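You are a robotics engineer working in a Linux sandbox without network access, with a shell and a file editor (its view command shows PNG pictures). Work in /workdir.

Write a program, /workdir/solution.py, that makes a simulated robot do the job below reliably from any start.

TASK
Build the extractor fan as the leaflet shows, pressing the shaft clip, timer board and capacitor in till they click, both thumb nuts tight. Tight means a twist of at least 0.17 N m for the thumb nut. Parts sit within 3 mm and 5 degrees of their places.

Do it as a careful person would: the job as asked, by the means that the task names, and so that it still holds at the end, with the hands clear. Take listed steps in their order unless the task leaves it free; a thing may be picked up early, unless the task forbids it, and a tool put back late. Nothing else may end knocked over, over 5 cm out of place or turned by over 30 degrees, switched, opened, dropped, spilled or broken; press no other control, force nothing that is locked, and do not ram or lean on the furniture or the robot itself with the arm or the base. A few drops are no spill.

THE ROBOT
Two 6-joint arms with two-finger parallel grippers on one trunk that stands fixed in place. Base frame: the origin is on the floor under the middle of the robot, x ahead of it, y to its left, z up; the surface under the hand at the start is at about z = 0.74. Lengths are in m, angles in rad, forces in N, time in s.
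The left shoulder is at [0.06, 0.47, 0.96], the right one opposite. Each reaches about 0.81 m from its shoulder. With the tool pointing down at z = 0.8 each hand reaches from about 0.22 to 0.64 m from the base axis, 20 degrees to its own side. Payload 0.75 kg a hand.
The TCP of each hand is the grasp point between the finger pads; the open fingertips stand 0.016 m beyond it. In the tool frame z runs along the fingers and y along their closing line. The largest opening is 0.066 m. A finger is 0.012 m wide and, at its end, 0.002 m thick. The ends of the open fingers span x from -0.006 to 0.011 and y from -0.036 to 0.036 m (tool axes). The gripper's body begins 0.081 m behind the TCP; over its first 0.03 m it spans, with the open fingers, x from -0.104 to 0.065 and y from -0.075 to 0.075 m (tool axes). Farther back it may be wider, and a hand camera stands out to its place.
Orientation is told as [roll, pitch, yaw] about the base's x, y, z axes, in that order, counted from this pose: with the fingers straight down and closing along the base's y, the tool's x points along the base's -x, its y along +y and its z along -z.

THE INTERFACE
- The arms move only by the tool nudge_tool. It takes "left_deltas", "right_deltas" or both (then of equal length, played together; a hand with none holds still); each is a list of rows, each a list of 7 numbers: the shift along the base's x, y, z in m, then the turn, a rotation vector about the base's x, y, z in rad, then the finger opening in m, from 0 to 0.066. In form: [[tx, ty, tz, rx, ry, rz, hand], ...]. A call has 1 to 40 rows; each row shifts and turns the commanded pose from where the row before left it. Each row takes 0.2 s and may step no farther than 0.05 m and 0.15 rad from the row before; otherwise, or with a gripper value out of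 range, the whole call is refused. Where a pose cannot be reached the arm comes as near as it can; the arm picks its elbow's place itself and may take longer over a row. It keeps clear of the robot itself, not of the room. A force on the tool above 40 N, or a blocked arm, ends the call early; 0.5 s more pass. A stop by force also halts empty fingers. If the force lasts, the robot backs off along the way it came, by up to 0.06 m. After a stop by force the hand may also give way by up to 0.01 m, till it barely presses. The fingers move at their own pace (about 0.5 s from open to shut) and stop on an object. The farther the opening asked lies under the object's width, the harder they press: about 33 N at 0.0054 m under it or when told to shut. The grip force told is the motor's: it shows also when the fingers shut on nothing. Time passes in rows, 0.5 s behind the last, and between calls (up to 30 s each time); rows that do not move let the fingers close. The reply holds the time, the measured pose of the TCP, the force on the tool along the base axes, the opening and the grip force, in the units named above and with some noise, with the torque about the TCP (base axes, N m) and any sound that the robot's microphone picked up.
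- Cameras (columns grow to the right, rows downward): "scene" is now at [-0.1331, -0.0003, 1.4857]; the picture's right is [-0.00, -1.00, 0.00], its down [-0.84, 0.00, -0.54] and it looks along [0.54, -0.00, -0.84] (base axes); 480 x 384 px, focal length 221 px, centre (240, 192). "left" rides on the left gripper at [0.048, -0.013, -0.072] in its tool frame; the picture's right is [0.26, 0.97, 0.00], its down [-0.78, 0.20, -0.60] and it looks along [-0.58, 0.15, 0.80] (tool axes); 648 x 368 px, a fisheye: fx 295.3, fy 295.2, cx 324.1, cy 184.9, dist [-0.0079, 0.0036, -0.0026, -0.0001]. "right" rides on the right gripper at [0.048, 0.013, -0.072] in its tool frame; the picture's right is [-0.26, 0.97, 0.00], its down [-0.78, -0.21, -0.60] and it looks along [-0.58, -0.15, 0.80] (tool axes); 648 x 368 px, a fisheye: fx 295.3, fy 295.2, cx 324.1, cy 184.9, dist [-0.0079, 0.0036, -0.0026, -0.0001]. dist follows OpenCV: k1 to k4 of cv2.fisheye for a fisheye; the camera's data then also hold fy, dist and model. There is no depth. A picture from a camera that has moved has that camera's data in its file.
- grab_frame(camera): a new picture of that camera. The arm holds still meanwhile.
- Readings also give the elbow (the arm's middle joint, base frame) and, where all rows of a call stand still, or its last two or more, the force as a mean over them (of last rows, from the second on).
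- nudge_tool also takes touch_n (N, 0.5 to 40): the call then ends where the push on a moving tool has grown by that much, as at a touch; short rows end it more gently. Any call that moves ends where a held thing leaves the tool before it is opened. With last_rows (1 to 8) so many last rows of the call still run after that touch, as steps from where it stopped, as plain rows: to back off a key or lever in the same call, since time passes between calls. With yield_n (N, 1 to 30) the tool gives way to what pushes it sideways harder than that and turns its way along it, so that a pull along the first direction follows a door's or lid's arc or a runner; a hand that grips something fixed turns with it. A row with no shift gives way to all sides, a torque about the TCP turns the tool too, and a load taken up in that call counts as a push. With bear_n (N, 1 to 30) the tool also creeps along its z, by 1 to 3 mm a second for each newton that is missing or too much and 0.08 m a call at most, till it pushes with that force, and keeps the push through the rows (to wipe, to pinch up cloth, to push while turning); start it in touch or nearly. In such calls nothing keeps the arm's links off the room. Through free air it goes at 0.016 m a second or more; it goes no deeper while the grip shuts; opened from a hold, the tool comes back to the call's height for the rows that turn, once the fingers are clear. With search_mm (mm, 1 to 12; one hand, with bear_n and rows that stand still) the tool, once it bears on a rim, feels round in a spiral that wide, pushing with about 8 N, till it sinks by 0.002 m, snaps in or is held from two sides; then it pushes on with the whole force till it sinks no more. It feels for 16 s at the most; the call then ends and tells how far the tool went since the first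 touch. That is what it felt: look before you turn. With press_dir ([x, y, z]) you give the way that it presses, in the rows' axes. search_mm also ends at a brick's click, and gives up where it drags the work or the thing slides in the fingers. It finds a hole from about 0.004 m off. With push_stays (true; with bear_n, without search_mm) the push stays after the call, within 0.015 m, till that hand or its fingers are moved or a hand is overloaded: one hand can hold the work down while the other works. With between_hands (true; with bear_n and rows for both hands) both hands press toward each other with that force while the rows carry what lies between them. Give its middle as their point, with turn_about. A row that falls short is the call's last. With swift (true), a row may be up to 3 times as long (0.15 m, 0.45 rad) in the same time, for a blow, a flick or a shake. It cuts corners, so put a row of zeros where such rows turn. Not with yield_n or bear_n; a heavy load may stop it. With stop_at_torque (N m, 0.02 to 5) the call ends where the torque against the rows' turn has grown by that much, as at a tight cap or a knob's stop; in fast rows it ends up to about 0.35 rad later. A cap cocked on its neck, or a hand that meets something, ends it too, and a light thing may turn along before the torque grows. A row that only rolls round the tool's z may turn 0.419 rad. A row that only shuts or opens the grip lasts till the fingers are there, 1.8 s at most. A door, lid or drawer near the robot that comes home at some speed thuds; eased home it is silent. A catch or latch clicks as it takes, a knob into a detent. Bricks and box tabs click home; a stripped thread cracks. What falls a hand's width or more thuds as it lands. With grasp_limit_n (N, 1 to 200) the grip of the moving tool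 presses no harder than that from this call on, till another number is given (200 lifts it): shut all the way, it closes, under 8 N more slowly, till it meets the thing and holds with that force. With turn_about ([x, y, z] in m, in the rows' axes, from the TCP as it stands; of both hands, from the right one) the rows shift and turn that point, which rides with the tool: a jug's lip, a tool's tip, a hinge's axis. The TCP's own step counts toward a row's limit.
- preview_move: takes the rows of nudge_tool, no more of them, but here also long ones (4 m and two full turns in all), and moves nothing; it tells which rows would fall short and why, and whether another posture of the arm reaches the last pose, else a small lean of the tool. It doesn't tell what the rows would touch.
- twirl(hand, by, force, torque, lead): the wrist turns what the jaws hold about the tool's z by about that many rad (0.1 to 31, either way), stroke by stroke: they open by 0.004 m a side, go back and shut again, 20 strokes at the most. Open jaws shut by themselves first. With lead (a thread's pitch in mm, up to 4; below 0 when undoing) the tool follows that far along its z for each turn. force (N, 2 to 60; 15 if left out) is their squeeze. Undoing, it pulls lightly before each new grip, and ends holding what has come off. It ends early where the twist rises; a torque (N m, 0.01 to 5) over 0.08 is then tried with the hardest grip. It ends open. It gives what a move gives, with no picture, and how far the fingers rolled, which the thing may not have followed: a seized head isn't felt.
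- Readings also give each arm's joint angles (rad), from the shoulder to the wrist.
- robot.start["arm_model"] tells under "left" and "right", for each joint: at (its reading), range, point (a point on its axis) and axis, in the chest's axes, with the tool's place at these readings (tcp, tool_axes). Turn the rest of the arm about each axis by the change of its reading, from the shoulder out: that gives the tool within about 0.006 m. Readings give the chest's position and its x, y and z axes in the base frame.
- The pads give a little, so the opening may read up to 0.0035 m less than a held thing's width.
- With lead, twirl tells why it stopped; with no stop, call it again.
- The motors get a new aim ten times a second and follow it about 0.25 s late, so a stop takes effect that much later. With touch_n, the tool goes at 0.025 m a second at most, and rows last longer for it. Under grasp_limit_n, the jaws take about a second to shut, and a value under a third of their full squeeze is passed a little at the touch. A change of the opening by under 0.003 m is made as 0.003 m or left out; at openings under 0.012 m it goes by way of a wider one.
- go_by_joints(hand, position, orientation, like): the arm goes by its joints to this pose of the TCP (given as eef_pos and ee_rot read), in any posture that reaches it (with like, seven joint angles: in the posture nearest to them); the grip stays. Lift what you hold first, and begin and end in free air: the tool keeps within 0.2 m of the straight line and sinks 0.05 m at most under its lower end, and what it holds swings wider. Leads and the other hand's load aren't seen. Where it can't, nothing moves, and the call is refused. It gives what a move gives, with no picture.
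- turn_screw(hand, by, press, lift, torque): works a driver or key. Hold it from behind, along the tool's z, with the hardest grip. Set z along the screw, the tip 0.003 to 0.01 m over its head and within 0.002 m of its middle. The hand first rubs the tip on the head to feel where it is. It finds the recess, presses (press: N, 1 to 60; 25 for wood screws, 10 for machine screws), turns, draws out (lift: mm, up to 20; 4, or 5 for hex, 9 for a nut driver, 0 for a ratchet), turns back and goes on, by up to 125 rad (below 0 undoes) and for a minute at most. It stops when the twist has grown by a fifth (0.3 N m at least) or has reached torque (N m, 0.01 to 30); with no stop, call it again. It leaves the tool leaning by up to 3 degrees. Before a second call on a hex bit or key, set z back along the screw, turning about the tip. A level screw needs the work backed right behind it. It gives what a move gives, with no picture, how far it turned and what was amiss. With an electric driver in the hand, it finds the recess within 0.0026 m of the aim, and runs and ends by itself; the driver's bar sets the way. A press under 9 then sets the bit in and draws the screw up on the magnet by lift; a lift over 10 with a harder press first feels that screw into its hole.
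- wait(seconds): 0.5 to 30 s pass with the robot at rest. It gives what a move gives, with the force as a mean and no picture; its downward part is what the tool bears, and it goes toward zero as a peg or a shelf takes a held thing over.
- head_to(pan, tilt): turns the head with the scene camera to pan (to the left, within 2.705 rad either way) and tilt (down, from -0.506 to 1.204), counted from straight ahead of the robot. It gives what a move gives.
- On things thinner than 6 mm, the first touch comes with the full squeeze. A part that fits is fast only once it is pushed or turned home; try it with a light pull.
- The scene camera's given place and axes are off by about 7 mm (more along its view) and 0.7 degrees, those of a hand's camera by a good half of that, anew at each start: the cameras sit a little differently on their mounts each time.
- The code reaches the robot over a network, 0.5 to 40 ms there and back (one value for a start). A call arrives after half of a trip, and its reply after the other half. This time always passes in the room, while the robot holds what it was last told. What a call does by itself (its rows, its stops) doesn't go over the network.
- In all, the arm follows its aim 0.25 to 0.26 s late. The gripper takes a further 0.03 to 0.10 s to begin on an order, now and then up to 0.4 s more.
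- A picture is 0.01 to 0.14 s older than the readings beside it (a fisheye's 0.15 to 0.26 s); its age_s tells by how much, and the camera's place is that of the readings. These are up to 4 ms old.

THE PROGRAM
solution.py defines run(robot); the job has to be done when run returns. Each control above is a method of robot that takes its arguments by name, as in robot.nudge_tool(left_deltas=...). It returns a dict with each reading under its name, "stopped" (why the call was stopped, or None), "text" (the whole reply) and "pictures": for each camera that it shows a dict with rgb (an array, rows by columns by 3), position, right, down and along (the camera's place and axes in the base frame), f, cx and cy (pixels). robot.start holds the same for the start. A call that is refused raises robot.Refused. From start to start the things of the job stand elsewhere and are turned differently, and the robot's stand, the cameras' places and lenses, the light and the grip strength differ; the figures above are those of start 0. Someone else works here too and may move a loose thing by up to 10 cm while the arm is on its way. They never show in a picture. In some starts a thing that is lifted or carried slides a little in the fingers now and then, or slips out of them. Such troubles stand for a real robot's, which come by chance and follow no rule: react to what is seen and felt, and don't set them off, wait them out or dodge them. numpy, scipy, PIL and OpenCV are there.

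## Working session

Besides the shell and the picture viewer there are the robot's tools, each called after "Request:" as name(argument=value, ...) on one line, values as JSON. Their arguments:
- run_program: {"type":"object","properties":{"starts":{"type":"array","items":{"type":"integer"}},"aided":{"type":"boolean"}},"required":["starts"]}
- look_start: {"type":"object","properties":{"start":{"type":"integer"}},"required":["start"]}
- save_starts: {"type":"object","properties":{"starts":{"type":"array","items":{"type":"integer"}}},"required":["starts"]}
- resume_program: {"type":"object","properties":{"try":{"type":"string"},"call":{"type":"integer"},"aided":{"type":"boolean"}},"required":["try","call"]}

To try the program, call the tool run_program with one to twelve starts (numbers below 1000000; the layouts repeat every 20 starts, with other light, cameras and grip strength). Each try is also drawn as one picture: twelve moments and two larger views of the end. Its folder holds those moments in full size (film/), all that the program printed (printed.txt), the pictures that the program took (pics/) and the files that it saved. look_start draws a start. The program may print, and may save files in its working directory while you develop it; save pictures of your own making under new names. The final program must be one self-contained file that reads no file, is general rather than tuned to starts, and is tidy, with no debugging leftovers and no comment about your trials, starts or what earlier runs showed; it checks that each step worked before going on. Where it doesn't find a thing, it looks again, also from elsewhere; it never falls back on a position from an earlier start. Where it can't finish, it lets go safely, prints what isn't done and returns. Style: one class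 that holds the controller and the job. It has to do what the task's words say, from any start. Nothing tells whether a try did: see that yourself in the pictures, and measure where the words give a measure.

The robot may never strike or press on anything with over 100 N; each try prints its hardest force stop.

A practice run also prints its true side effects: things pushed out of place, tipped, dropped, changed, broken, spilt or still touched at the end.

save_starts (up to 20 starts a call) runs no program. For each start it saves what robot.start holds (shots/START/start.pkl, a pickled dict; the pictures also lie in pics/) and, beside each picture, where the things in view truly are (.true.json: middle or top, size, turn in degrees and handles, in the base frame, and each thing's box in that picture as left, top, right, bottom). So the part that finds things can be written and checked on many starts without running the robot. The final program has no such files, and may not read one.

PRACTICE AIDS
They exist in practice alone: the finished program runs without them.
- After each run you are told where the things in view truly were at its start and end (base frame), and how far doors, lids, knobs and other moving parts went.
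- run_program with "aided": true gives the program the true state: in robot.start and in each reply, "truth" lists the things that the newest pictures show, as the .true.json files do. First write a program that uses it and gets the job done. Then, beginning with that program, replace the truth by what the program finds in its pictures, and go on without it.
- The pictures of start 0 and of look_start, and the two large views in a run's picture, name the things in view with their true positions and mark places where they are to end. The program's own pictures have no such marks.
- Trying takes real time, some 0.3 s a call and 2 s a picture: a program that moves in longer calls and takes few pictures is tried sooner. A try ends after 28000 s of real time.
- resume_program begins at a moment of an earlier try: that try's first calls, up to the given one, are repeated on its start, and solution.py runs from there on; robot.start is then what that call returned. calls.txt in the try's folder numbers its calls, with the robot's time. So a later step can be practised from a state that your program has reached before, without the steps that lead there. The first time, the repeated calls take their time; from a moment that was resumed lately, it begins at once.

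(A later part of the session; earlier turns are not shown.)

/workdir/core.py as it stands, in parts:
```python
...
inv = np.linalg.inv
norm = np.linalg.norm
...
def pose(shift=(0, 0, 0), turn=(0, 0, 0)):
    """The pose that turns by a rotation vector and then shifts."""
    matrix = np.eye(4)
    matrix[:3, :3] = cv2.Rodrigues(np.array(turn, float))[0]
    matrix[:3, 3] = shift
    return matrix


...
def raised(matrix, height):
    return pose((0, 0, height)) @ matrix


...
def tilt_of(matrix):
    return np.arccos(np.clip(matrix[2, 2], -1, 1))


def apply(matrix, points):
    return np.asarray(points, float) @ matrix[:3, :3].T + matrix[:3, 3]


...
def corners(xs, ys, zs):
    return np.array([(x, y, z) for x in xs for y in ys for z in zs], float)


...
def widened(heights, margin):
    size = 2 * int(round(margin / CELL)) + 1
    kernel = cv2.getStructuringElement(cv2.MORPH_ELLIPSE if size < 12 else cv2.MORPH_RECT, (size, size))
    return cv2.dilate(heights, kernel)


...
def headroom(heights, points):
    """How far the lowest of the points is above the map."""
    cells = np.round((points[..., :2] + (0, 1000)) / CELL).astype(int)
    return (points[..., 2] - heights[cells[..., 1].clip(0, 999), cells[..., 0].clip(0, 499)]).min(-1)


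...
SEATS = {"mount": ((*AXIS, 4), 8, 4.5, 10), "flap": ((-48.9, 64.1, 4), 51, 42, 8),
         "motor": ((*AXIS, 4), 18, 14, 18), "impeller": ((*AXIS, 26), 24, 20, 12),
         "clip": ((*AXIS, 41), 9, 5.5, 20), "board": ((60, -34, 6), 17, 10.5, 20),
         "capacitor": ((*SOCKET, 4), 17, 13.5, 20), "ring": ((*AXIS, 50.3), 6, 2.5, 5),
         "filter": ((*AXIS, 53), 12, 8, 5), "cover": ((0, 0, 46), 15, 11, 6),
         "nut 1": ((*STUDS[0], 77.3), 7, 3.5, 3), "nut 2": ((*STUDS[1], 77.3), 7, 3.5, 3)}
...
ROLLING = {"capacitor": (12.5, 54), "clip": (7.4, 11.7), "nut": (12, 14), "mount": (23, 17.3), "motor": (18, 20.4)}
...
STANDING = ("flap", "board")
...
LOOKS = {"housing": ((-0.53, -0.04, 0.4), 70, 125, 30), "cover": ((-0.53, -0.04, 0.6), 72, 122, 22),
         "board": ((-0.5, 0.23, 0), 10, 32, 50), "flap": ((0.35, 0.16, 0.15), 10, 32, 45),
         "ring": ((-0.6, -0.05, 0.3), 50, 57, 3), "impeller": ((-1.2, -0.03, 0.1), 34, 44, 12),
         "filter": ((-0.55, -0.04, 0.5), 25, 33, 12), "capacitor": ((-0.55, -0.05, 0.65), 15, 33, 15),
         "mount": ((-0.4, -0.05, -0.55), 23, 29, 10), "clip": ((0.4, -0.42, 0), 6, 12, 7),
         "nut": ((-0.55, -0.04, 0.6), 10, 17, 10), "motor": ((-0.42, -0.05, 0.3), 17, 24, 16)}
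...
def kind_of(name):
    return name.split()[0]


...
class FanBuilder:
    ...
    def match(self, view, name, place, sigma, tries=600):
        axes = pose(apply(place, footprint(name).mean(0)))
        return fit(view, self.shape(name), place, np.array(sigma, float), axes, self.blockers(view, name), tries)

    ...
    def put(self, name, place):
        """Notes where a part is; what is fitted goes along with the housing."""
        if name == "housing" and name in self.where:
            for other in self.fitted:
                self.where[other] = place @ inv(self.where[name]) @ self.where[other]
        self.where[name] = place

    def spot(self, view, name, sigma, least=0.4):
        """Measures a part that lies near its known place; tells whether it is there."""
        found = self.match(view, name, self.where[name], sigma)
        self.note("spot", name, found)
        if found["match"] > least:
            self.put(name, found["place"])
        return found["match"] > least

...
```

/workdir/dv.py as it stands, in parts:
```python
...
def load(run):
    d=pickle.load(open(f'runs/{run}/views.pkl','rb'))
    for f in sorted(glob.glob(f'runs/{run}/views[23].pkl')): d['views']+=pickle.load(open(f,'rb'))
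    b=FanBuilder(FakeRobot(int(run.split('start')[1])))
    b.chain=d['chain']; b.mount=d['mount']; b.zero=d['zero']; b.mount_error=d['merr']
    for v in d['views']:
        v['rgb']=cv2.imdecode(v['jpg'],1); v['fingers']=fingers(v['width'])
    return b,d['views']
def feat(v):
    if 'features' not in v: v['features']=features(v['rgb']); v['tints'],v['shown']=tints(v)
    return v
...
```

View /workdir/pics/m.png

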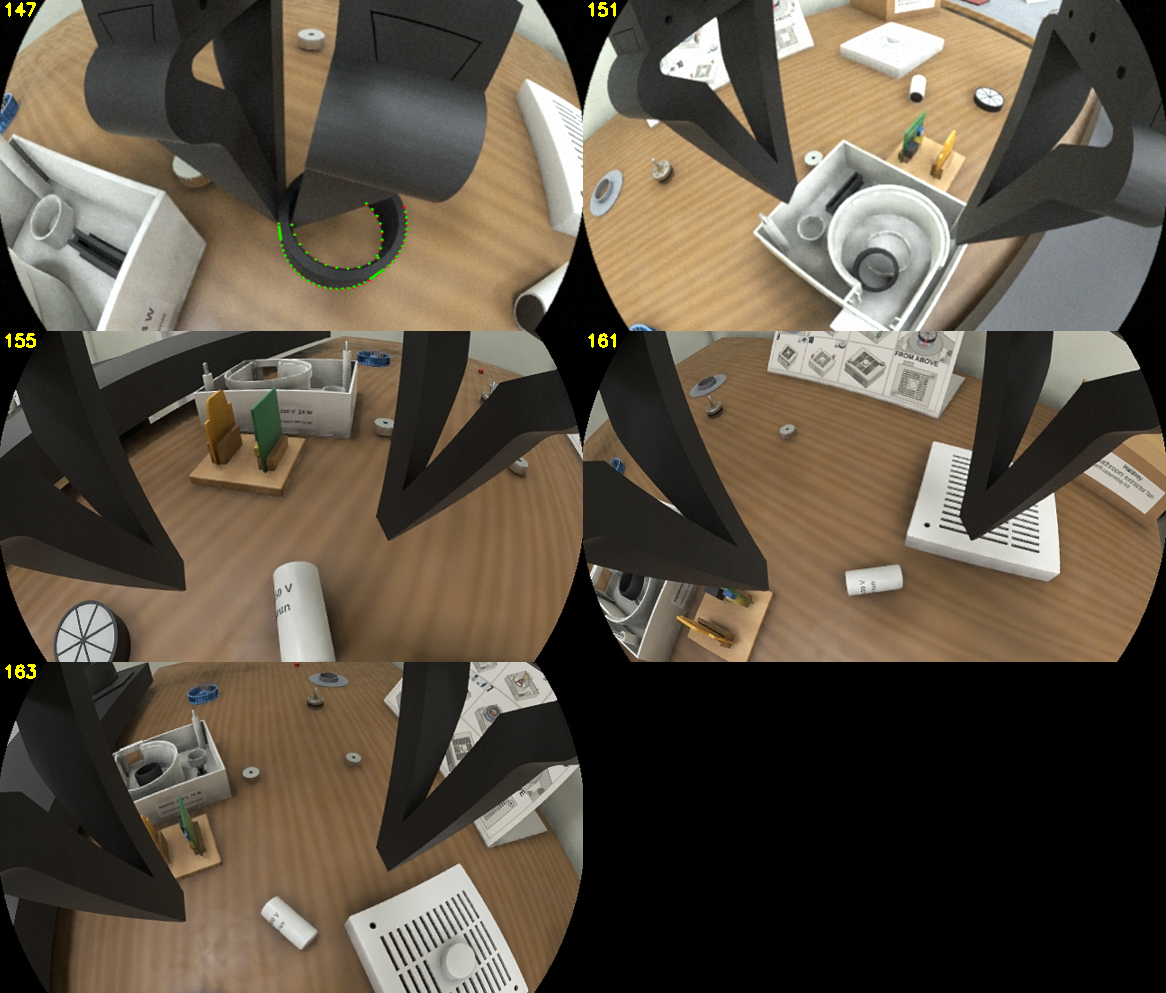

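```bash
cd /workdir && grep "candidate mount" runs/060_start308/out.txt | awk -F'[][]' '{split($6,a,","); if(a[1]>0.35)print}' | cut -c1-120; cat src/de_plan.py; sed -n '22,200p' src/cc_parts.py
```

```text
[60 138s] candidate mount [577. -14.] 0.3 [0.65] 1.67
[60 138s] candidate mount [607. 331.] 0.17 [0.4, 0.32] 0.41
[60 138s] candidate mount [559.  19.] 0.14 [0.58, 0.0] 0.33
[60 138s] candidate mount [553.  -5.] 0.13 [0.6, 0.0] 0.32
[60 138s] candidate mount [541. -26.] 0.12 [0.78, 0.1] 0.21
[60 138s] candidate mount [ 733. -122.] 0.12 [0.55, 0.01] 0.11
[60 138s] candidate mount [751. -62.] 0.12 [0.59, 0.05] 0.13
[151 354s] candidate mount [457. -89.] 0.07 [0.43] 0.18
[163 402s] candidate mount [ 592. -101.] 0.06 [0.36, 0.17] 0.08
[165 424s] candidate mount [ 544. -230.] 0.07 [0.45, 0.48] 0.15
[165 424s] candidate mount [ 592. -101.] 0.06 [0.36, 0.25] 0.1
[221 547s] candidate mount [ 640. -581.] 0.16 [0.43] 0.41

    # ------------------------------------------------------------ planning

    def heights(self, *without, things=None):
        things = self.where if things is None else things
        return relief([(flat(0, 0), PLATFORM + LEAFLET)] + [(place, SHAPES[kind_of(name)]["solids"])
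                                                            for name, place in things.items() if name not in without])

    def maps(self, *without, things=None):
        return margins(self.heights(*without, things=things))

    def grips(self, name):
        return grasps(name) + (slants(name) if name in self.tipped else [])

    def free_places(self, name, heights):
        """Places on the table, within reach, where a part could be put down."""
        if name in STANDING:
            return []
        heights, step = widened(heights, 22), 60 if name in ("cover", "housing", *self.tipped) else 30
        return [place for x in range(240, 560, step) for y in range(-420, 421, step)
                for place in rests(name, x, y, name in self.tipped)
                if headroom(heights, apply(place, footprint(name))) > -1]

    @staticmethod
    def options(hand, name, place, maps, grips, room=14.0, lean_cost=2.0):
        """For each grasp of a part at a place: the least cost and the tool pose that has it."""
        tools = equivalents(name, place)[None] @ np.array([grip[0] for grip in grips])[:, None]
        level = np.abs(tools[..., 2, 1]) < 0.14
        costs = np.full(level.shape, np.inf)
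        if level.any():
            costs[level] = effort(hand, tools[level]) + lean_cost * lean_of(tools[level]) ** 2
        least, chosen = np.full(len(grips), np.inf), tools[:, 0].copy()
        for i in np.flatnonzero(np.isfinite(costs.min(1))):
            skin = finger_skin(min(OPEN, grips[i][1] + room))
            for k in np.argsort(costs[i]):
                if costs[i, k] >= least[i]:
                    break
                tight, roomy, wide = (headroom(heights, apply(tools[i, k], points))
                                      for heights, points in zip(maps, (skin, skin, HAND_SKIN)))
                cost = costs[i, k] + (np.inf if tight < 0.3 or wide < 4 else (roomy < 0.3) + 0.5 * (wide < 15))
                if cost < least[i]:
                    least[i], chosen[i] = cost, tools[i, k]
        return least + [grip[2] for grip in grips], chosen

    def rate(self, name, place, maps, *terms):
        """The cost of every grasp of a part at a place, the left hand's first."""
        return np.concatenate([self.options(hand, name, place, maps, self.grips(name), *terms)[0] for hand in HANDS])

    def rate_seat(self, name, seat, maps):
        return self.rate(name, seat, maps, 8.0, 12.0 if HANDLING[kind_of(name)][3] > 2 else 4.0)

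    def rate_touches(self, stand, maps, ways):
        """For each hand: the cost of these ways to touch something in the housing."""
        return [self.options(hand, "housing", stand, maps, ways, 0.0, 12.0)[0] for hand in HANDS]

    def route(self, name, goal, seated):
        """The first leg of the best way to the goal, by regrasping on the table if need be.

        It gives the hand, the grasp, the place to go to and whether that is the goal."""
        maps, places = self.maps(name), [self.where[name], goal]
        costs = [self.rate(name, places[0], maps), (self.rate_seat if seated else self.rate)(name, goal, maps)]
        if not np.isfinite(costs[0].min() + costs[1].min()):
            raise self.Failed(f"no hand gets at the {name} or at its place")
        if (costs[0] + costs[1]).min() > costs[0].min() + costs[1].min() + RELAY_COST:
            places += self.free_places(name, self.heights(name))
            costs += [self.rate(name, place, maps) + 0.2 for place in places[2:]]
        costs, spots = np.array(costs), np.array([place[:2, 3] for place in places])
        legs = np.array([(cost + costs).min(1) + norm(spots - spot, axis=1) / 600 for cost, spot in zip(costs, spots)])
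        totals, before = dijkstra(legs + RELAY_COST, indices=0, return_predecessors=True)
        if not np.isfinite(totals[1]):
            raise self.Failed(f"there is no way to carry the {name}")
        first = 1
        while before[first] != 0:
            first = before[first]
        side, grip = divmod((costs[0] + costs[first]).argmin(), len(self.grips(name)))
        self.note("route", name, HANDS[side], grip, totals[1], places[first][:3, 3], first == 1)
        return HANDS[side], self.grips(name)[grip], places[first], first == 1

    def best_rest(self, name, heights, grips=None, hands=HANDS):
        """The free place to which a part is most easily brought with one of these grasps; None if there is none."""
        maps, places = margins(heights - (0 if grips is None else LEEWAY)), self.free_places(name, heights)
        if grips is None:
            grips, start = self.grips(name), self.where[name]
            lifts = self.rate(name, start, self.maps(name))
        else:
            lifts, start = 0.0, self.tool(hands[0])
        costs = [(lifts + np.concatenate([self.options(hand, name, place, maps, grips)[0] for hand in hands])).min()
                 + norm(place[:2, 3] - start[:2, 3]) / 600 for place in places]
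        return places[np.argmin(costs)] if np.isfinite(min(costs, default=np.inf)) else None

    @staticmethod
    def nut_work(name, stands):
        """For each place of the housing, turning hand and brace of the other hand: the cost of tightening a nut."""
        studs, holds = stands @ pose(SEATS[name][0]), stands[:, None] @ braces(name)
        wrists, costs = holds[..., :2, 3] - HAND_LENGTH * holds[..., :2, 2], []
        for hand in HANDS:
            turning = np.min([effort(hand, studs @ tool_at((0, 0, 15), heading)) for heading in (0, 2.1, 4.2)], 0)
            apart = np.min([norm(first[:, None] - second, axis=2) for first in arm_line(hand, studs[:, :2, 3])
                            for second in arm_line(OTHER[hand], wrists)], 0)
            costs.append(2 * turning[:, None] + effort(OTHER[hand], holds) + shortfall(apart, 200, 160)
                         + shortfall(studs[:, :1, 3], 250, 222) + shortfall(wrists[..., 0], 200, 110))
        return np.stack(costs, 1)

    def brace_costs(self, name, stand, maps):
        """The same for one place of the housing, with regard to what stands about."""
        room = headroom(maps[2], np.array([apply(tool, HAND_SKIN) for tool in stand @ braces(name)]))
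        return self.nut_work(name, stand[None])[0] + shortfall(room, 16, 4)

    def rough_costs(self, name, goals, lean_cost):
        """The cost of carrying a part to each of many goals, by the arms' reach alone."""
        grips = self.grips(name)
        picks = self.rate(name, self.where[name], self.maps(things={})).reshape(2, -1)
        turns = equivalents(name, np.eye(4))[::max(1, HANDLING[kind_of(name)][3] // 3)]
        upright = [i for i, grip in enumerate(grips) if lean_of(grip[0]) < 0.1][:4]
        direct, best = np.full((2, len(goals)), np.inf)
        for hand, pick in zip(HANDS, picks):
            for i in {*upright, *[i for i in np.argsort(pick)[:3 if len(turns) > 2 else 10] if np.isfinite(pick[i])]}:
                tool = grips[i][0]
                cost = effort(hand, goals[:, None] @ (turns @ tool)).min(1) + lean_cost * lean_of(tool) ** 2
                direct, best = np.minimum(direct, pick[i] + cost), np.minimum(best, cost)
        return direct if name in STANDING else np.minimum(direct, best + min(picks.min(), 9) + 2 * RELAY_COST)

    def crowded(self, name, stands):
        """For each place of the housing: whether this thing lies in its way."""
        points = apply(self.where[name], footprint(name))[:, :2]
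        points = cv2.convexHull(points.astype(np.float32))[:, 0]
        points = np.vstack([points, (points + np.roll(points, 1, 0)) / 2, points.mean(0)])
        own = (points - stands[:, None, :2, 3]) @ stands[:, :2, :2]
        return (np.abs(own - (0, 11.5)) < (90 + 18, 86.5 + 18)).all(2).any(1)

    def judge_stand(self, stand):
        """The cost of the job with the housing at this place, and the parts that have to make way first."""
        things, total, in_way = {**self.where, "housing": stand}, 0.0, []
        moved = stand is not self.where["housing"]
        for name in SEATS:
            place = things.pop(name)
            maps = self.maps(things=things)
            pick, seat = self.rate(name, place, maps), self.rate_seat(name, stand @ pose(SEATS[name][0]), maps)
            blocked = np.isinf(pick).all()
            if blocked and np.isinf(self.rate(name, place, self.maps("housing", things=things))).all():
                pick = self.rate(name, place, self.maps(things={}))
            elif moved and (blocked or self.crowded(name, stand[None])[0]):
                in_way.append(name)
                pick = self.rate(name, place, self.maps(name)) + 2 * RELAY_COST
            total += min((pick + seat).min(), np.inf if name in STANDING else pick.min() + seat.min() + 2 * RELAY_COST)
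            if name in CLICKING:
                total += np.min(self.rate_touches(stand, maps, tampers(name)))
            if name in NUTS:
                total += self.brace_costs(name, stand, maps).min()
                total += np.mean([min(self.brace_costs(name, stand @ drift, maps).min(), 20) for drift in DRIFTS])
            if not np.isfinite(total):
                break
        return total, in_way

    def rank_stands(self, stands):
        """The best of these places for the housing: for each the cost, the parts in its way and the place."""
        here = self.where["housing"]
        costs = norm(stands[:, :2, 3] - here[:2, 3], axis=1) / 600
        for name in (*SEATS, "holder"):
            costs += self.crowded(name, stands) * (1e3 if name in (*STANDING, "holder") else 2 * RELAY_COST)
        costs += 1e3 * ((footprint("housing") @ stands[:, 0, :3].T + stands[:, 0, 3]).min(0) < 200)
        for name in (*STANDING, *NUTS, "housing", "cover", "motor", "capacitor", "filter"):
            stands, costs = stands[costs < 1e3], costs[costs < 1e3]
            if not len(stands):
                return []
            if name in NUTS:
                costs += self.nut_work(name, stands).min((1, 2))
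            elif name == "housing":
                costs += self.rough_costs(name, stands, 2.0)
            else:
                costs += self.rough_costs(name, stands @ pose(SEATS[name][0]), 4.0) * (4 if name == "motor" else 1)
        choices, lifts = [], self.rate("housing", here, self.maps("housing"))
        while len(choices) < 40 and costs.min() < 1e3 and sum(choice[0] < 1e3 for choice in choices) < 10:
            stand = stands[costs.argmin()]
            costs[np.abs(stands - stand)[:, :2].max(1)[:, [0, 3]].dot((1 / 0.3, 1 / 35)) < 1] = np.inf
            total, in_way = self.judge_stand(stand)
            drops = self.rate("housing", stand, self.maps("housing", *in_way))
            carry = min((lifts + drops).min(), lifts.min() + drops.min() + 4 * RELAY_COST)
            choices.append((total + carry + 2 * RELAY_COST, in_way, stand))
        return choices

    def choose_stand(self):
        """The best place for the housing, and the parts that have to make way for it."""
        grid = corners(range(295, 500, 20), range(-240, 361, 30), np.arange(24) * np.pi / 12)
        choices = [(*self.judge_stand(self.where["housing"]), self.where["housing"])]
        for shift in corners((0, 10), (0, 15), (0, np.pi / 24)):
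            choices += self.rank_stands(np.array([flat(*spot) for spot in grid + shift]))
            if sum(choice[0] < 1e3 for choice in choices) >= 8:
                break
        total, in_way, stand = min(choices, key=lambda choice: choice[0])
        self.note("stand", stand[:2, 3], np.degrees(yaw_of(stand)), in_way, total, np.array([c[0] for c in choices]))
        if not np.isfinite(total):
            raise self.Failed("there is no place for the housing at which the hands can fit every part")
        return stand, in_way
NUTS = ("nut 1", "nut 2")
# Per part, in the order in which they are looked for: its colour against the table's (warmth, greenness,
# brightness), a radius that it fills, one that it leaves free, and the height at which that holds.
LOOKS = {"housing": ((-0.53, -0.04, 0.4), 70, 125, 30), "cover": ((-0.53, -0.04, 0.6), 72, 122, 22),
         "board": ((-0.5, 0.23, 0), 10, 32, 50), "flap": ((0.35, 0.16, 0.15), 10, 32, 45),
         "ring": ((-0.6, -0.05, 0.3), 50, 57, 3), "impeller": ((-1.2, -0.03, 0.1), 34, 44, 12),
         "filter": ((-0.55, -0.04, 0.5), 25, 33, 12), "capacitor": ((-0.55, -0.05, 0.65), 15, 33, 15),
         "mount": ((-0.4, -0.05, -0.55), 23, 29, 10), "clip": ((0.4, -0.42, 0), 6, 12, 7),
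         "nut": ((-0.55, -0.04, 0.6), 10, 17, 10), "motor": ((-0.42, -0.05, 0.3), 17, 24, 16)}
PARTS = (*list(LOOKS)[:-2], *NUTS, "motor")
# For parts whose outline is the same both ways round: the half turn, points on the marked face, its normal, and
# weights (of the three tints, of how much the face looks up, and of 1) whose sum is positive for the marked face.
MARKS = {"capacitor": (pose((0, 0, 54), (np.pi, 0, 0)), circle(5, 54, count=8), UP, (0, 0, -3, 3, -2.25)),
         "board": (pose(turn=(0, 0, np.pi)), corners((1,), (-16, -12, -8, 8, 12, 16), (21, 25, 29)), (1, 0, 0),
                   (0, -5, 0, 0, 1.5))}
# How far a part may lie from where it was taken (mm and degrees along and about the tool's axes), and after a slide.
PLAY = {"housing": (3, 1, 2, 2, 4, 4), "cover": (0.8, 0.6, 1, 1, 1.5, 1.5), "mount": (1, 0.6, 1, 1.5, 2, 1.5)}
FIRM, SLIDE = (0.6, 0.5, 0.9, 0.5, 1, 0.5), (2.5, 0, 5, 0, 4, 0)
RELAY_COST, LEEWAY = 1.5, 3.0
# Twists on a nut (N m): where it counts as loaded, as snug and as tight, and where to leave off.
LOADED, SNUG, TIGHT, UTMOST = 0.09, 0.15, 0.18, 0.28
# The wrist's roll to either side and the turn before which no nut can be down (rad), the thread's pitch and length,
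# and the fingers' opening round a nut.
STROKE, RUN_DOWN, PITCH, THREAD, ROUND_NUT = 2.2, 34.0, 0.8, 5.0, 42.0
PECKS = np.vstack([np.zeros((2, 3)), circle(1.0, count=5), circle(2.0, count=8)])
DRIFTS = [pose(shift, (0, 0, turn)) for shift, turn in zip(circle(10, count=4), (0.12, -0.12, -0.12, 0.12))]
LEANS = (0, 0.2, 0.4, 0.6, 0.75, 0.9)
SURVEY = ((290, 100, -0.3), (440, 170, -0.2), (540, 280, 0.15), (440, 380, -0.3), (440, 560, -0.3), (290, 500, -0.3))
SIDES = ((0, 0.1), (0, 0.5), (0.7, 0.45), (0.9, 0), (1.9, 0), (-0.7, 0.45), (-0.9, 0), (-1.9, 0))
PLATFORM = [box((0, 192), (-620, 620), (0, 108))]
LEAFLET = [box((x, x + 20), (-700, 500), (0, 2 * (x - 750))) for x in range(770, 900, 20)]


def kind_of(name):
    return name.split()[0]


@cache
def footprint(name):
    """Points on a part's outside, close enough together to check it against the map."""
    points = np.vstack([corner for _, corner in SHAPES[kind_of(name)]["solids"]])
    low, high = points.min(0), points.max(0)
    grid = corners(*[np.linspace(a, b, int((b - a) / 10) + 2) for a, b in zip(low[:2], high[:2])], (low[2], high[2]))
    if name != "holder" and HANDLING[kind_of(name)][3] > 2:
        grid = np.vstack([grid[norm(grid[:, :2], axis=1) < high[0]], circle(high[0], low[2], count=24),
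                          circle(high[0], high[2], count=24)])
    return grid


def pinch(tips, heading, lean, ahead=2.0):
    """The tool pose that has the pads round an upright line, with the fingertips reaching down to this point of it."""
    return tool_at(tips + (7 * np.cos(lean) + 5.5 * abs(np.sin(lean))) * UP, heading, lean) @ pose((-ahead, 0, -9))


@cache
def grasps(name):
    """The ways to hold a part: the tool's pose in the part's frame, the width between the fingers and a cost."""
    kind = kind_of(name)
    width, tips = HANDLING[kind][:2]

    def grasp(x, y, heading, lean, cost=0.0):
        return pinch((x, y, tips), heading, lean, 0 if kind == "nut" else 2), width, cost

    if kind == "housing":
        return [grasp(AXIS[0] + 54 * np.cos(a), 54 * np.sin(a), a + side, lean, 1.5 * a * a)
                for a in np.linspace(-0.9, 0.9, 7) for side in (-np.pi / 2, np.pi / 2) for lean in LEANS[:5]]
    if kind in STANDING:
        along = 0 if kind == "flap" else np.pi / 2
        return [grasp(0, 0, along + flip, lean) for flip in (0, np.pi) for lean in (-0.4, -0.2, *LEANS[:5])]
    if kind == "mount":
        return [grasp(0, 21, 0, lean) for lean in LEANS]
    if kind == "cover":
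        return [grasp(0, 0, heading, lean) for heading in np.arange(12) * np.pi / 12 for lean in (*LEANS, 1.0)]
    return [grasp(0, 0, 0, lean) for lean in LEANS[:1 if kind == "capacitor" else None]]


@cache
def slants(name):
    """More ways to hold a part that is not upright: at slopes that serve to turn it up, and askew to reach far."""
    radius, height = ROLLING[kind_of(name)]

    def grasp(z, slope, depth, skew=0.0):
        return pose((0, 0, z), (skew, 0, 0)) @ tool_at((0, 0, 0), 0, np.radians(slope)) @ pose((-2, 0, depth - TIP))

    if name != "capacitor":
        return [(grasp(height / 2 + max(8.5 - height / 2, 0) * np.sign(90 - slope), side * slope, 3.5), 2 * radius, 0.0)
                for slope in (38, 52, 70, 90, 110, 128, 142, 170) for side in (-1, 1)]
    return [*[(grasp(z, side * slope, 6), 2 * radius, abs(z - 30) / 40)
              for z in (30, 14, 44) for slope in (38, 45, 55, 70, 90, 110, 125, 135, 142) for side in (-1, 1)],
            *[(pose(turn=(0, 0, turn)) @ grasp(27, 0, depth, side * np.pi / 2), height, 2.5 - depth / 3)
              for turn in (0, np.pi / 24) for side in (-1, 1) for depth in (6, 0)],
            *[(grasp(z, slope, depth, side * skew), height, cost) for slope in (-142, -38, 38, 142) for side in (-1, 1)
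              for z, depth, skew, cost in ((27, 3, 1.1, 3.0), (13, 6, 0.4, 4.0), (41, 6, 0.4, 4.0))]]


def tampers(name):
    """The ways to press on a fitted part with the shut fingertips, as grasps of the housing."""
    top = np.add(SEATS[name][0], footprint(name)[:, 2].max() * UP)
    headings = (0, np.pi) if name == "board" else np.arange(12) * np.pi / 6
    return [(tool_at(top, heading, lean) @ pose((-2, 0, -TIP)), 0.0, 0.0) for heading in headings for lean in (0, 0.2)]


def levellers(angle):
    """The ways to take the wall of the fitted mount at about this angle, as grasps of the housing."""
    return [(pinch((AXIS[0] + 20.5 * np.cos(a), 20.5 * np.sin(a), 14), a + side, lean), 12.5, 3 * abs(a - angle))
            for a in angle + np.linspace(-1.5, 1.5, 11) for side in (-np.pi / 2, np.pi / 2) for lean in LEANS[:3]]


@cache
def braces(name):
    """Tool poses in the housing's frame that hold the other stud, out of the way of a hand that turns this nut."""
    x, y, _ = SEATS[name][0]
    tools = [pinch((-x, -y, 75.3), heading, lean)
             for heading in np.arange(24) * np.pi / 12 for lean in (0.2, 0.4, 0.6, 0.75)]
    return np.array([tool for tool in tools if norm(apply(tool, HAND_SKIN)[:, :2] - (x, y), axis=1).min() > 132])


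def equivalents(name, place):
    count = HANDLING[kind_of(name)][3]
    return np.array([place @ pose(turn=(0, 0, 2 * np.pi * i / count)) for i in range(count)])


def rests(name, x, y, tipped):
    """The ways in which a part can be at a spot on the table; the flap and the board stand in their holder."""
    turns = np.arange(12) * np.pi / 6
    if tipped:
        radius, height = ROLLING[kind_of(name)]
        lying = pose((0, 0, radius), (0, np.pi / 2, 0)) @ pose((0, 0, -height / 2))
        upset = [flat(x, y) @ pose((0, 0, height), (np.pi, 0, 0))] if name in ("clip", *NUTS) else []
        return [flat(x, y), *[flat(x, y, yaw) @ lying for yaw in turns], *upset]
    if name in STANDING:
        return [flat(x, y, yaw, TABLE + 10) for yaw in turns[:6]]
    return [flat(x, y, yaw) for yaw in turns[:{"cover": 6, "housing": 12}.get(name, 1)]]
```

```bash
cd /workdir && sed -n '/^def relief/,/^def margins/p' src/*.py | head -50; cat > t105.py <<'E'
from dv import *
import copy,time
def in_fan(self, view, name):
    filled = LOOKS[kind_of(name)][1]
    heights = widened(self.heights(name), filled // 2)
    spots = apply(self.where["housing"], corners(range(-84, 85, 14), range(-70, 71, 14), (0,)))
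    places = [raised(pose(spot), -headroom(heights, spot[None])) for spot in spots]
    fits = [self.match(view, name, place, (6, 6, 3, 8, 8, 1), 150) for place in places]
    return sorted(fits, key=lambda f: -f["found"] * f["match"])
if __name__=='__main__':
    b,V=load('060_start308'); v=feat([v for v in V if v['n']==151][0]); b.where=copy.deepcopy(v['where']); b.fitted=v['fitted']
    for tipped in (0,1):
        b.tipped={'mount'} if tipped else set()
        t=time.time(); F=in_fan(b,v,'mount'); print(time.time()-t)
        for f in F[:8]: print(apply(f['place'],(0,0,8.6)),np.degrees(tilt_of(f['place'])).round(),round(f['found']),round(f['match'],2))
    print([t for t in v['truth'] if 'mount' in t['name'] or 'housing' in t['name']], apply(b.where['housing'],(0,11.5,0)))
E
python3 t105.py
```

```text
def relief(things):
    """Heights over a grid on the table, from pairs of a place and solids."""
    heights = np.full((1000, 500), TABLE, np.float32)
    for points in sorted((apply(place, s[1]) for place, solids in things for s in solids), key=lambda p: p[:, 2].max()):
        cells = np.round((points[:, :2] + (0, 1000)) / CELL * 16).astype(np.int32)
        cv2.fillConvexPoly(heights, cv2.convexHull(cells), float(points[:, 2].max()), shift=4)
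    return heights


def widened(heights, margin):
    size = 2 * int(round(margin / CELL)) + 1
    kernel = cv2.getStructuringElement(cv2.MORPH_ELLIPSE if size < 12 else cv2.MORPH_RECT, (size, size))
    return cv2.dilate(heights, kernel)


def margins(heights):
14.71885871887207
[285.93 152.19 752.02] 15.0 83 0.91
[285.95 152.26 752.15] 14.0 82 0.91
[286.11 152.07 751.36] 15.0 79 0.91
[285.5  152.77 752.42] 10.0 71 0.83
[285.16 153.52 753.21] 5.0 64 0.76
[285.32 153.2  752.98] 7.0 64 0.75
[285.2  153.18 752.81] 6.0 59 0.75
[257.03 166.7  753.9 ] 2.0 44 0.38
14.75845980644226
[285.93 152.19 752.02] 15.0 83 0.91
[285.95 152.26 752.15] 14.0 82 0.91
[286.11 152.07 751.36] 15.0 79 0.91
[285.5  152.77 752.42] 10.0 71 0.83
[285.16 153.52 753.21] 5.0 64 0.76
[285.32 153.2  752.98] 7.0 64 0.75
[285.2  153.18 752.81] 6.0 59 0.75
[257.03 166.7  753.9 ] 2.0 44 0.38
[{'name': 'fan housing', 'centre': [0.302, 0.15, 0.782], 'size': [0.18, 0.173, 0.084], 'yaw': 15.0, 'tilt': 0, 'foot_top_z': [0.74, 0.824]}, {'name': 'rubber motor mount', 'centre': [0.275, 0.157, 0.758], 'size': [0.046, 0.046, 0.017], 'yaw': 164.0, 'tilt': 166, 'foot_top_z': [0.742, 0.774]}] [312.21 146.6  740.  ]
```

```bash
cd /workdir && cat > t106.py <<'E'
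import re,glob,numpy as np
pat=re.compile(r"\[(\d+) \d+s\] candidate (.+?) \[\s*(-?[\d.]+)\s+(-?[\d.]+)\s*\] ([\d.]+) \[(.*)\]")
R=[]
for f in sorted(glob.glob('runs/0[4-9]*/out.txt')):
    L=open(f).read().split('\n')
    for i,l in enumerate(L):
        if 'found again' in l:
            g=[];j=i-1
            while (m:=pat.match(L[j])) and m[1]==l[1:].split()[0]:
                ms=[float(x) for x in m[6].split(',')]; g.append((np.mean(ms)*float(m[5]),float(m[5]),ms)); j-=1
            g=[x for x in g if x[2][0]>0.32]
            nxt=next((x for x in L[i+1:] if ' LOST' in x or '] grip' in x or 'brace' in x),'')
            if g: R.append((max(g),f[5:18],l.split(']')[1][12:].split('[')[0],'LOST' if 'LOST' in nxt else ''))
for r in sorted(R)[:22]: print(round(r[0][0],3),r[0][1:],*r[1:])
print(len(R),[(round(r[0][0],2),*r[1:3]) for r in sorted(R)[22:] if r[3]])
E
python3 t106.py
```

```text
0.03 (0.07, [0.43]) 060_start308/  mount  LOST
0.033 (0.07, [0.45, 0.48]) 060_start308/  mount  
0.033 (0.08, [0.43, 0.4]) 040_start123/  nut 2  
0.069 (0.16, [0.43]) 060_start308/  mount  
0.084 (0.11, [0.76]) 060_start305/  motor  
0.1 (0.12, [0.83]) 060_start315/  motor  
0.116 (0.4, [0.34, 0.24]) 056_start1017  housing  LOST
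0.118 (0.24, [0.49]) 058_start1020  housing  
0.123 (0.15, [0.82]) 045_start139/  capacitor  
0.137 (0.14, [0.98]) 060_start306/  mount  
0.148 (0.52, [0.34, 0.23]) 056_start1017  housing  
0.156 (0.26, [0.6]) 056_start1025  motor  
0.162 (0.2, [0.81]) 045_start127/  mount  
0.166 (0.2, [0.83]) 048_start1006  mount  
0.182 (0.32, [0.57]) 055_start1006  motor  
0.185 (0.26, [0.71]) 043_start124/  motor  
0.196 (0.23, [0.85]) 056_start1016  housing  
0.208 (0.26, [0.8]) 043_start124/  mount  
0.211 (0.27, [0.78]) 045_start126/  mount  
0.225 (0.25, [0.9]) 056_start1011  housing  
0.227 (0.27, [0.84]) 053_start136/  cover  
0.243 (0.32, [0.76]) 045_start123/  mount  
83 [(np.float64(0.28), '060_start305/', ' motor '), (np.float64(0.37), '045_start136/', ' cover '), (np.float64(0.47), '054_start136/', ' nut 1 '), (np.float64(0.64), '040_start135/', ' capacitor ')]
```

```bash
cd /workdir && cat > t107.py <<'E'
"false matches in the fan: views of the fan just before each part is fitted"
from t105 import *
for run in sys.argv[1:]:
    b,V=load(run); order=list(SEATS)
    for k,n in enumerate(order):
        if n in STANDING or n=='cover': continue
        c=[v for v in V if v['fitted']==order[:k] and not v['held'][v['hand']] and any(f[0] in('housing','cover') for f in v.get('fits',[('housing',)] if k==0 and v['n']>30 else [])) and 'housing' in v['where']]
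        if not c: continue
        v=feat(max(c,key=lambda v:v['camera'][2,3]-norm(v['camera'][:2,3]-v['where']['housing'][:2,3])/2)); b.where=copy.deepcopy(v['where']); b.fitted=v['fitted']; b.tipped={n} if kind_of(n) in ROLLING else set()
        for f in v.get('fits',[]):
            if f[0]=='housing': b.put('housing',f[1])
        F=in_fan(b,v,n); H=inv(b.where['housing'])
        print(run,n,v['n'],round(v['camera'][2,3]),*[(np.round(apply(H,f['place'][:3,3])),round(f['found']),round(float(f['match']),2)) for f in (F[0],F[6])],flush=True)
E
(OMP_NUM_THREADS=1 timeout 570 python3 t107.py 060_start304 060_start310 > a.txt 2>&1 &) ; OMP_NUM_THREADS=1 timeout 570 python3 t107.py 060_start312 060_start315 > b.txt 2>&1; sleep 15; cat a.txt b.txt | sed 's/array//g' | sort -k2,3
```

```text
060_start310 capacitor 427 928 (([65., 26.,  4.]), 72, 0.81) (([-23., -35.,  47.]), 63, 0.44)
060_start304 capacitor 443 914 (([ 37., -32.,   5.]), 54, 0.48) (([78., -9., 50.]), 49, 0.37)
060_start315 capacitor 475 931 (([64., 25.,  4.]), 77, 0.9) (([-23., -61.,  56.]), 31, 0.87)
060_start312 capacitor 479 924 (([ 14., -12.,  57.]), 63, 0.42) (([ 46., -24.,  64.]), 52, 0.35)
060_start310 clip 341 921 (([ 75., -82.,  53.]), 12, 0.29) (([-63.,  17.,  46.]), 5, 0.27)
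060_start304 clip 346 921 (([-13., -46.,  56.]), 5, 0.24) (([ 22., -13.,  56.]), 6, 0.14)
060_start312 clip 353 919 (([-14., -46.,  47.]), 4, 0.21) (([-38.,  14.,  46.]), 2, 0.06)
060_start315 clip 381 925 (([-8., 43., 46.]), 7, 0.3) (([-30., -22.,  45.]), 3, 0.08)
060_start310 filter 555 907 (([-20.,   1.,  64.]), 36, 0.25) (([41., 35., 58.]), 23, 0.25)
060_start304 filter 560 893 (([-9., 10., 61.]), 33, 0.23) (([ 67., -24.,  61.]), 25, 0.2)
060_start315 filter 595 922 (([ 36., -29.,  59.]), 23, 0.24) (([49., 42., 55.]), 23, 0.17)
060_start312 filter 599 914 (([-88.,  44.,  54.]), 15, 0.22) (([ 7., 69., 53.]), 16, 0.18)
060_start310 impeller 290 921 (([ 89., -28.,  54.]), 22, 0.26) (([ 32., -63.,  52.]), 33, 0.14)
060_start304 impeller 300 920 (([-79.,  10.,  58.]), 30, 0.18) (([-27., -15.,  50.]), 31, 0.16)
060_start312 impeller 303 918 (([ 9., 15., 55.]), 34, 0.17) (([-89.,  22.,  51.]), 23, 0.15)
060_start315 impeller 339 924 (([-55., -13.,  58.]), 30, 0.16) (([-13., -60.,  57.]), 26, 0.11)
060_start310 motor 248 907 (([71., 71., 91.]), 66, 0.46) (([65., 56.,  3.]), 43, 0.38)
060_start304 motor 250 919 (([-17.,  77.,  53.]), 34, 0.55) (([-19.,  10.,  23.]), 14, 0.64)
060_start312 motor 250 912 (([-86., -36.,  56.]), 29, 0.4) (([-68., -29.,  59.]), 32, 0.27)
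060_start315 motor 283 911 (([-36.,   3.,  20.]), 65, 0.42) (([-40., -61.,  60.]), 40, 0.29)
060_start310 mount 108 975 (([-23.,  -2.,   2.]), 49, 0.68) (([ 17., -49.,  56.]), 30, 0.27)
060_start304 mount 117 977 (([-20.,   2.,   2.]), 35, 0.49) (([ 41., -14.,   5.]), 28, 0.36)
060_start315 mount 41 980 (([-23.,  -1.,   3.]), 49, 0.67) (([ 42., -49.,   3.]), 16, 0.51)
060_start312 mount 52 1014 (([-25.,   1.,   4.]), 43, 0.37) (([ 75., -42.,  50.]), 30, 0.28)
060_start304 nut 1 675 918 (([  1., -30.,  73.]), 36, 0.47) (([-44.,  -5.,  73.]), 39, 0.39)
060_start310 nut 1 670 898 (([-35.,  32.,  72.]), 90, 0.82) (([ 7., 46., 73.]), 70, 0.63)
060_start312 nut 1 694 931 (([-37., -34.,  73.]), 40, 0.4) (([-34., -17.,  72.]), 35, 0.38)
060_start315 nut 1 693 924 (([35., 37., 73.]), 36, 0.37) (([-10.,  51.,  75.]), 27, 0.32)
060_start304 nut 2 719 945 (([-18.,  13.,  88.]), 41, 0.4) (([-40.,  27.,  68.]), 29, 0.41)
060_start310 nut 2 713 943 (([-11., -34.,  70.]), 41, 0.64) (([-37., -25.,  71.]), 35, 0.61)
060_start312 nut 2 743 918 (([-16.,  37.,  73.]), 33, 0.33) (([46., 37., 76.]), 29, 0.32)
060_start315 nut 2 762 924 (([43., -5., 72.]), 44, 0.48) (([43., -7., 71.]), 40, 0.46)
060_start304 ring 515 927 (([-27., -10.,  54.]), 34, 0.33) (([-27.,   1.,  55.]), 34, 0.29)
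060_start310 ring 516 921 (([-7.,  6., 58.]), 35, 0.43) (([-32.,  16.,  54.]), 23, 0.4)
060_start312 ring 554 924 (([-3., 11., 58.]), 39, 0.32) (([-27.,  13.,  55.]), 32, 0.29)
060_start315 ring 559 925 (([-20.,  -3.,  57.]), 39, 0.45) (([-23.,  24.,  54.]), 23, 0.4)
```

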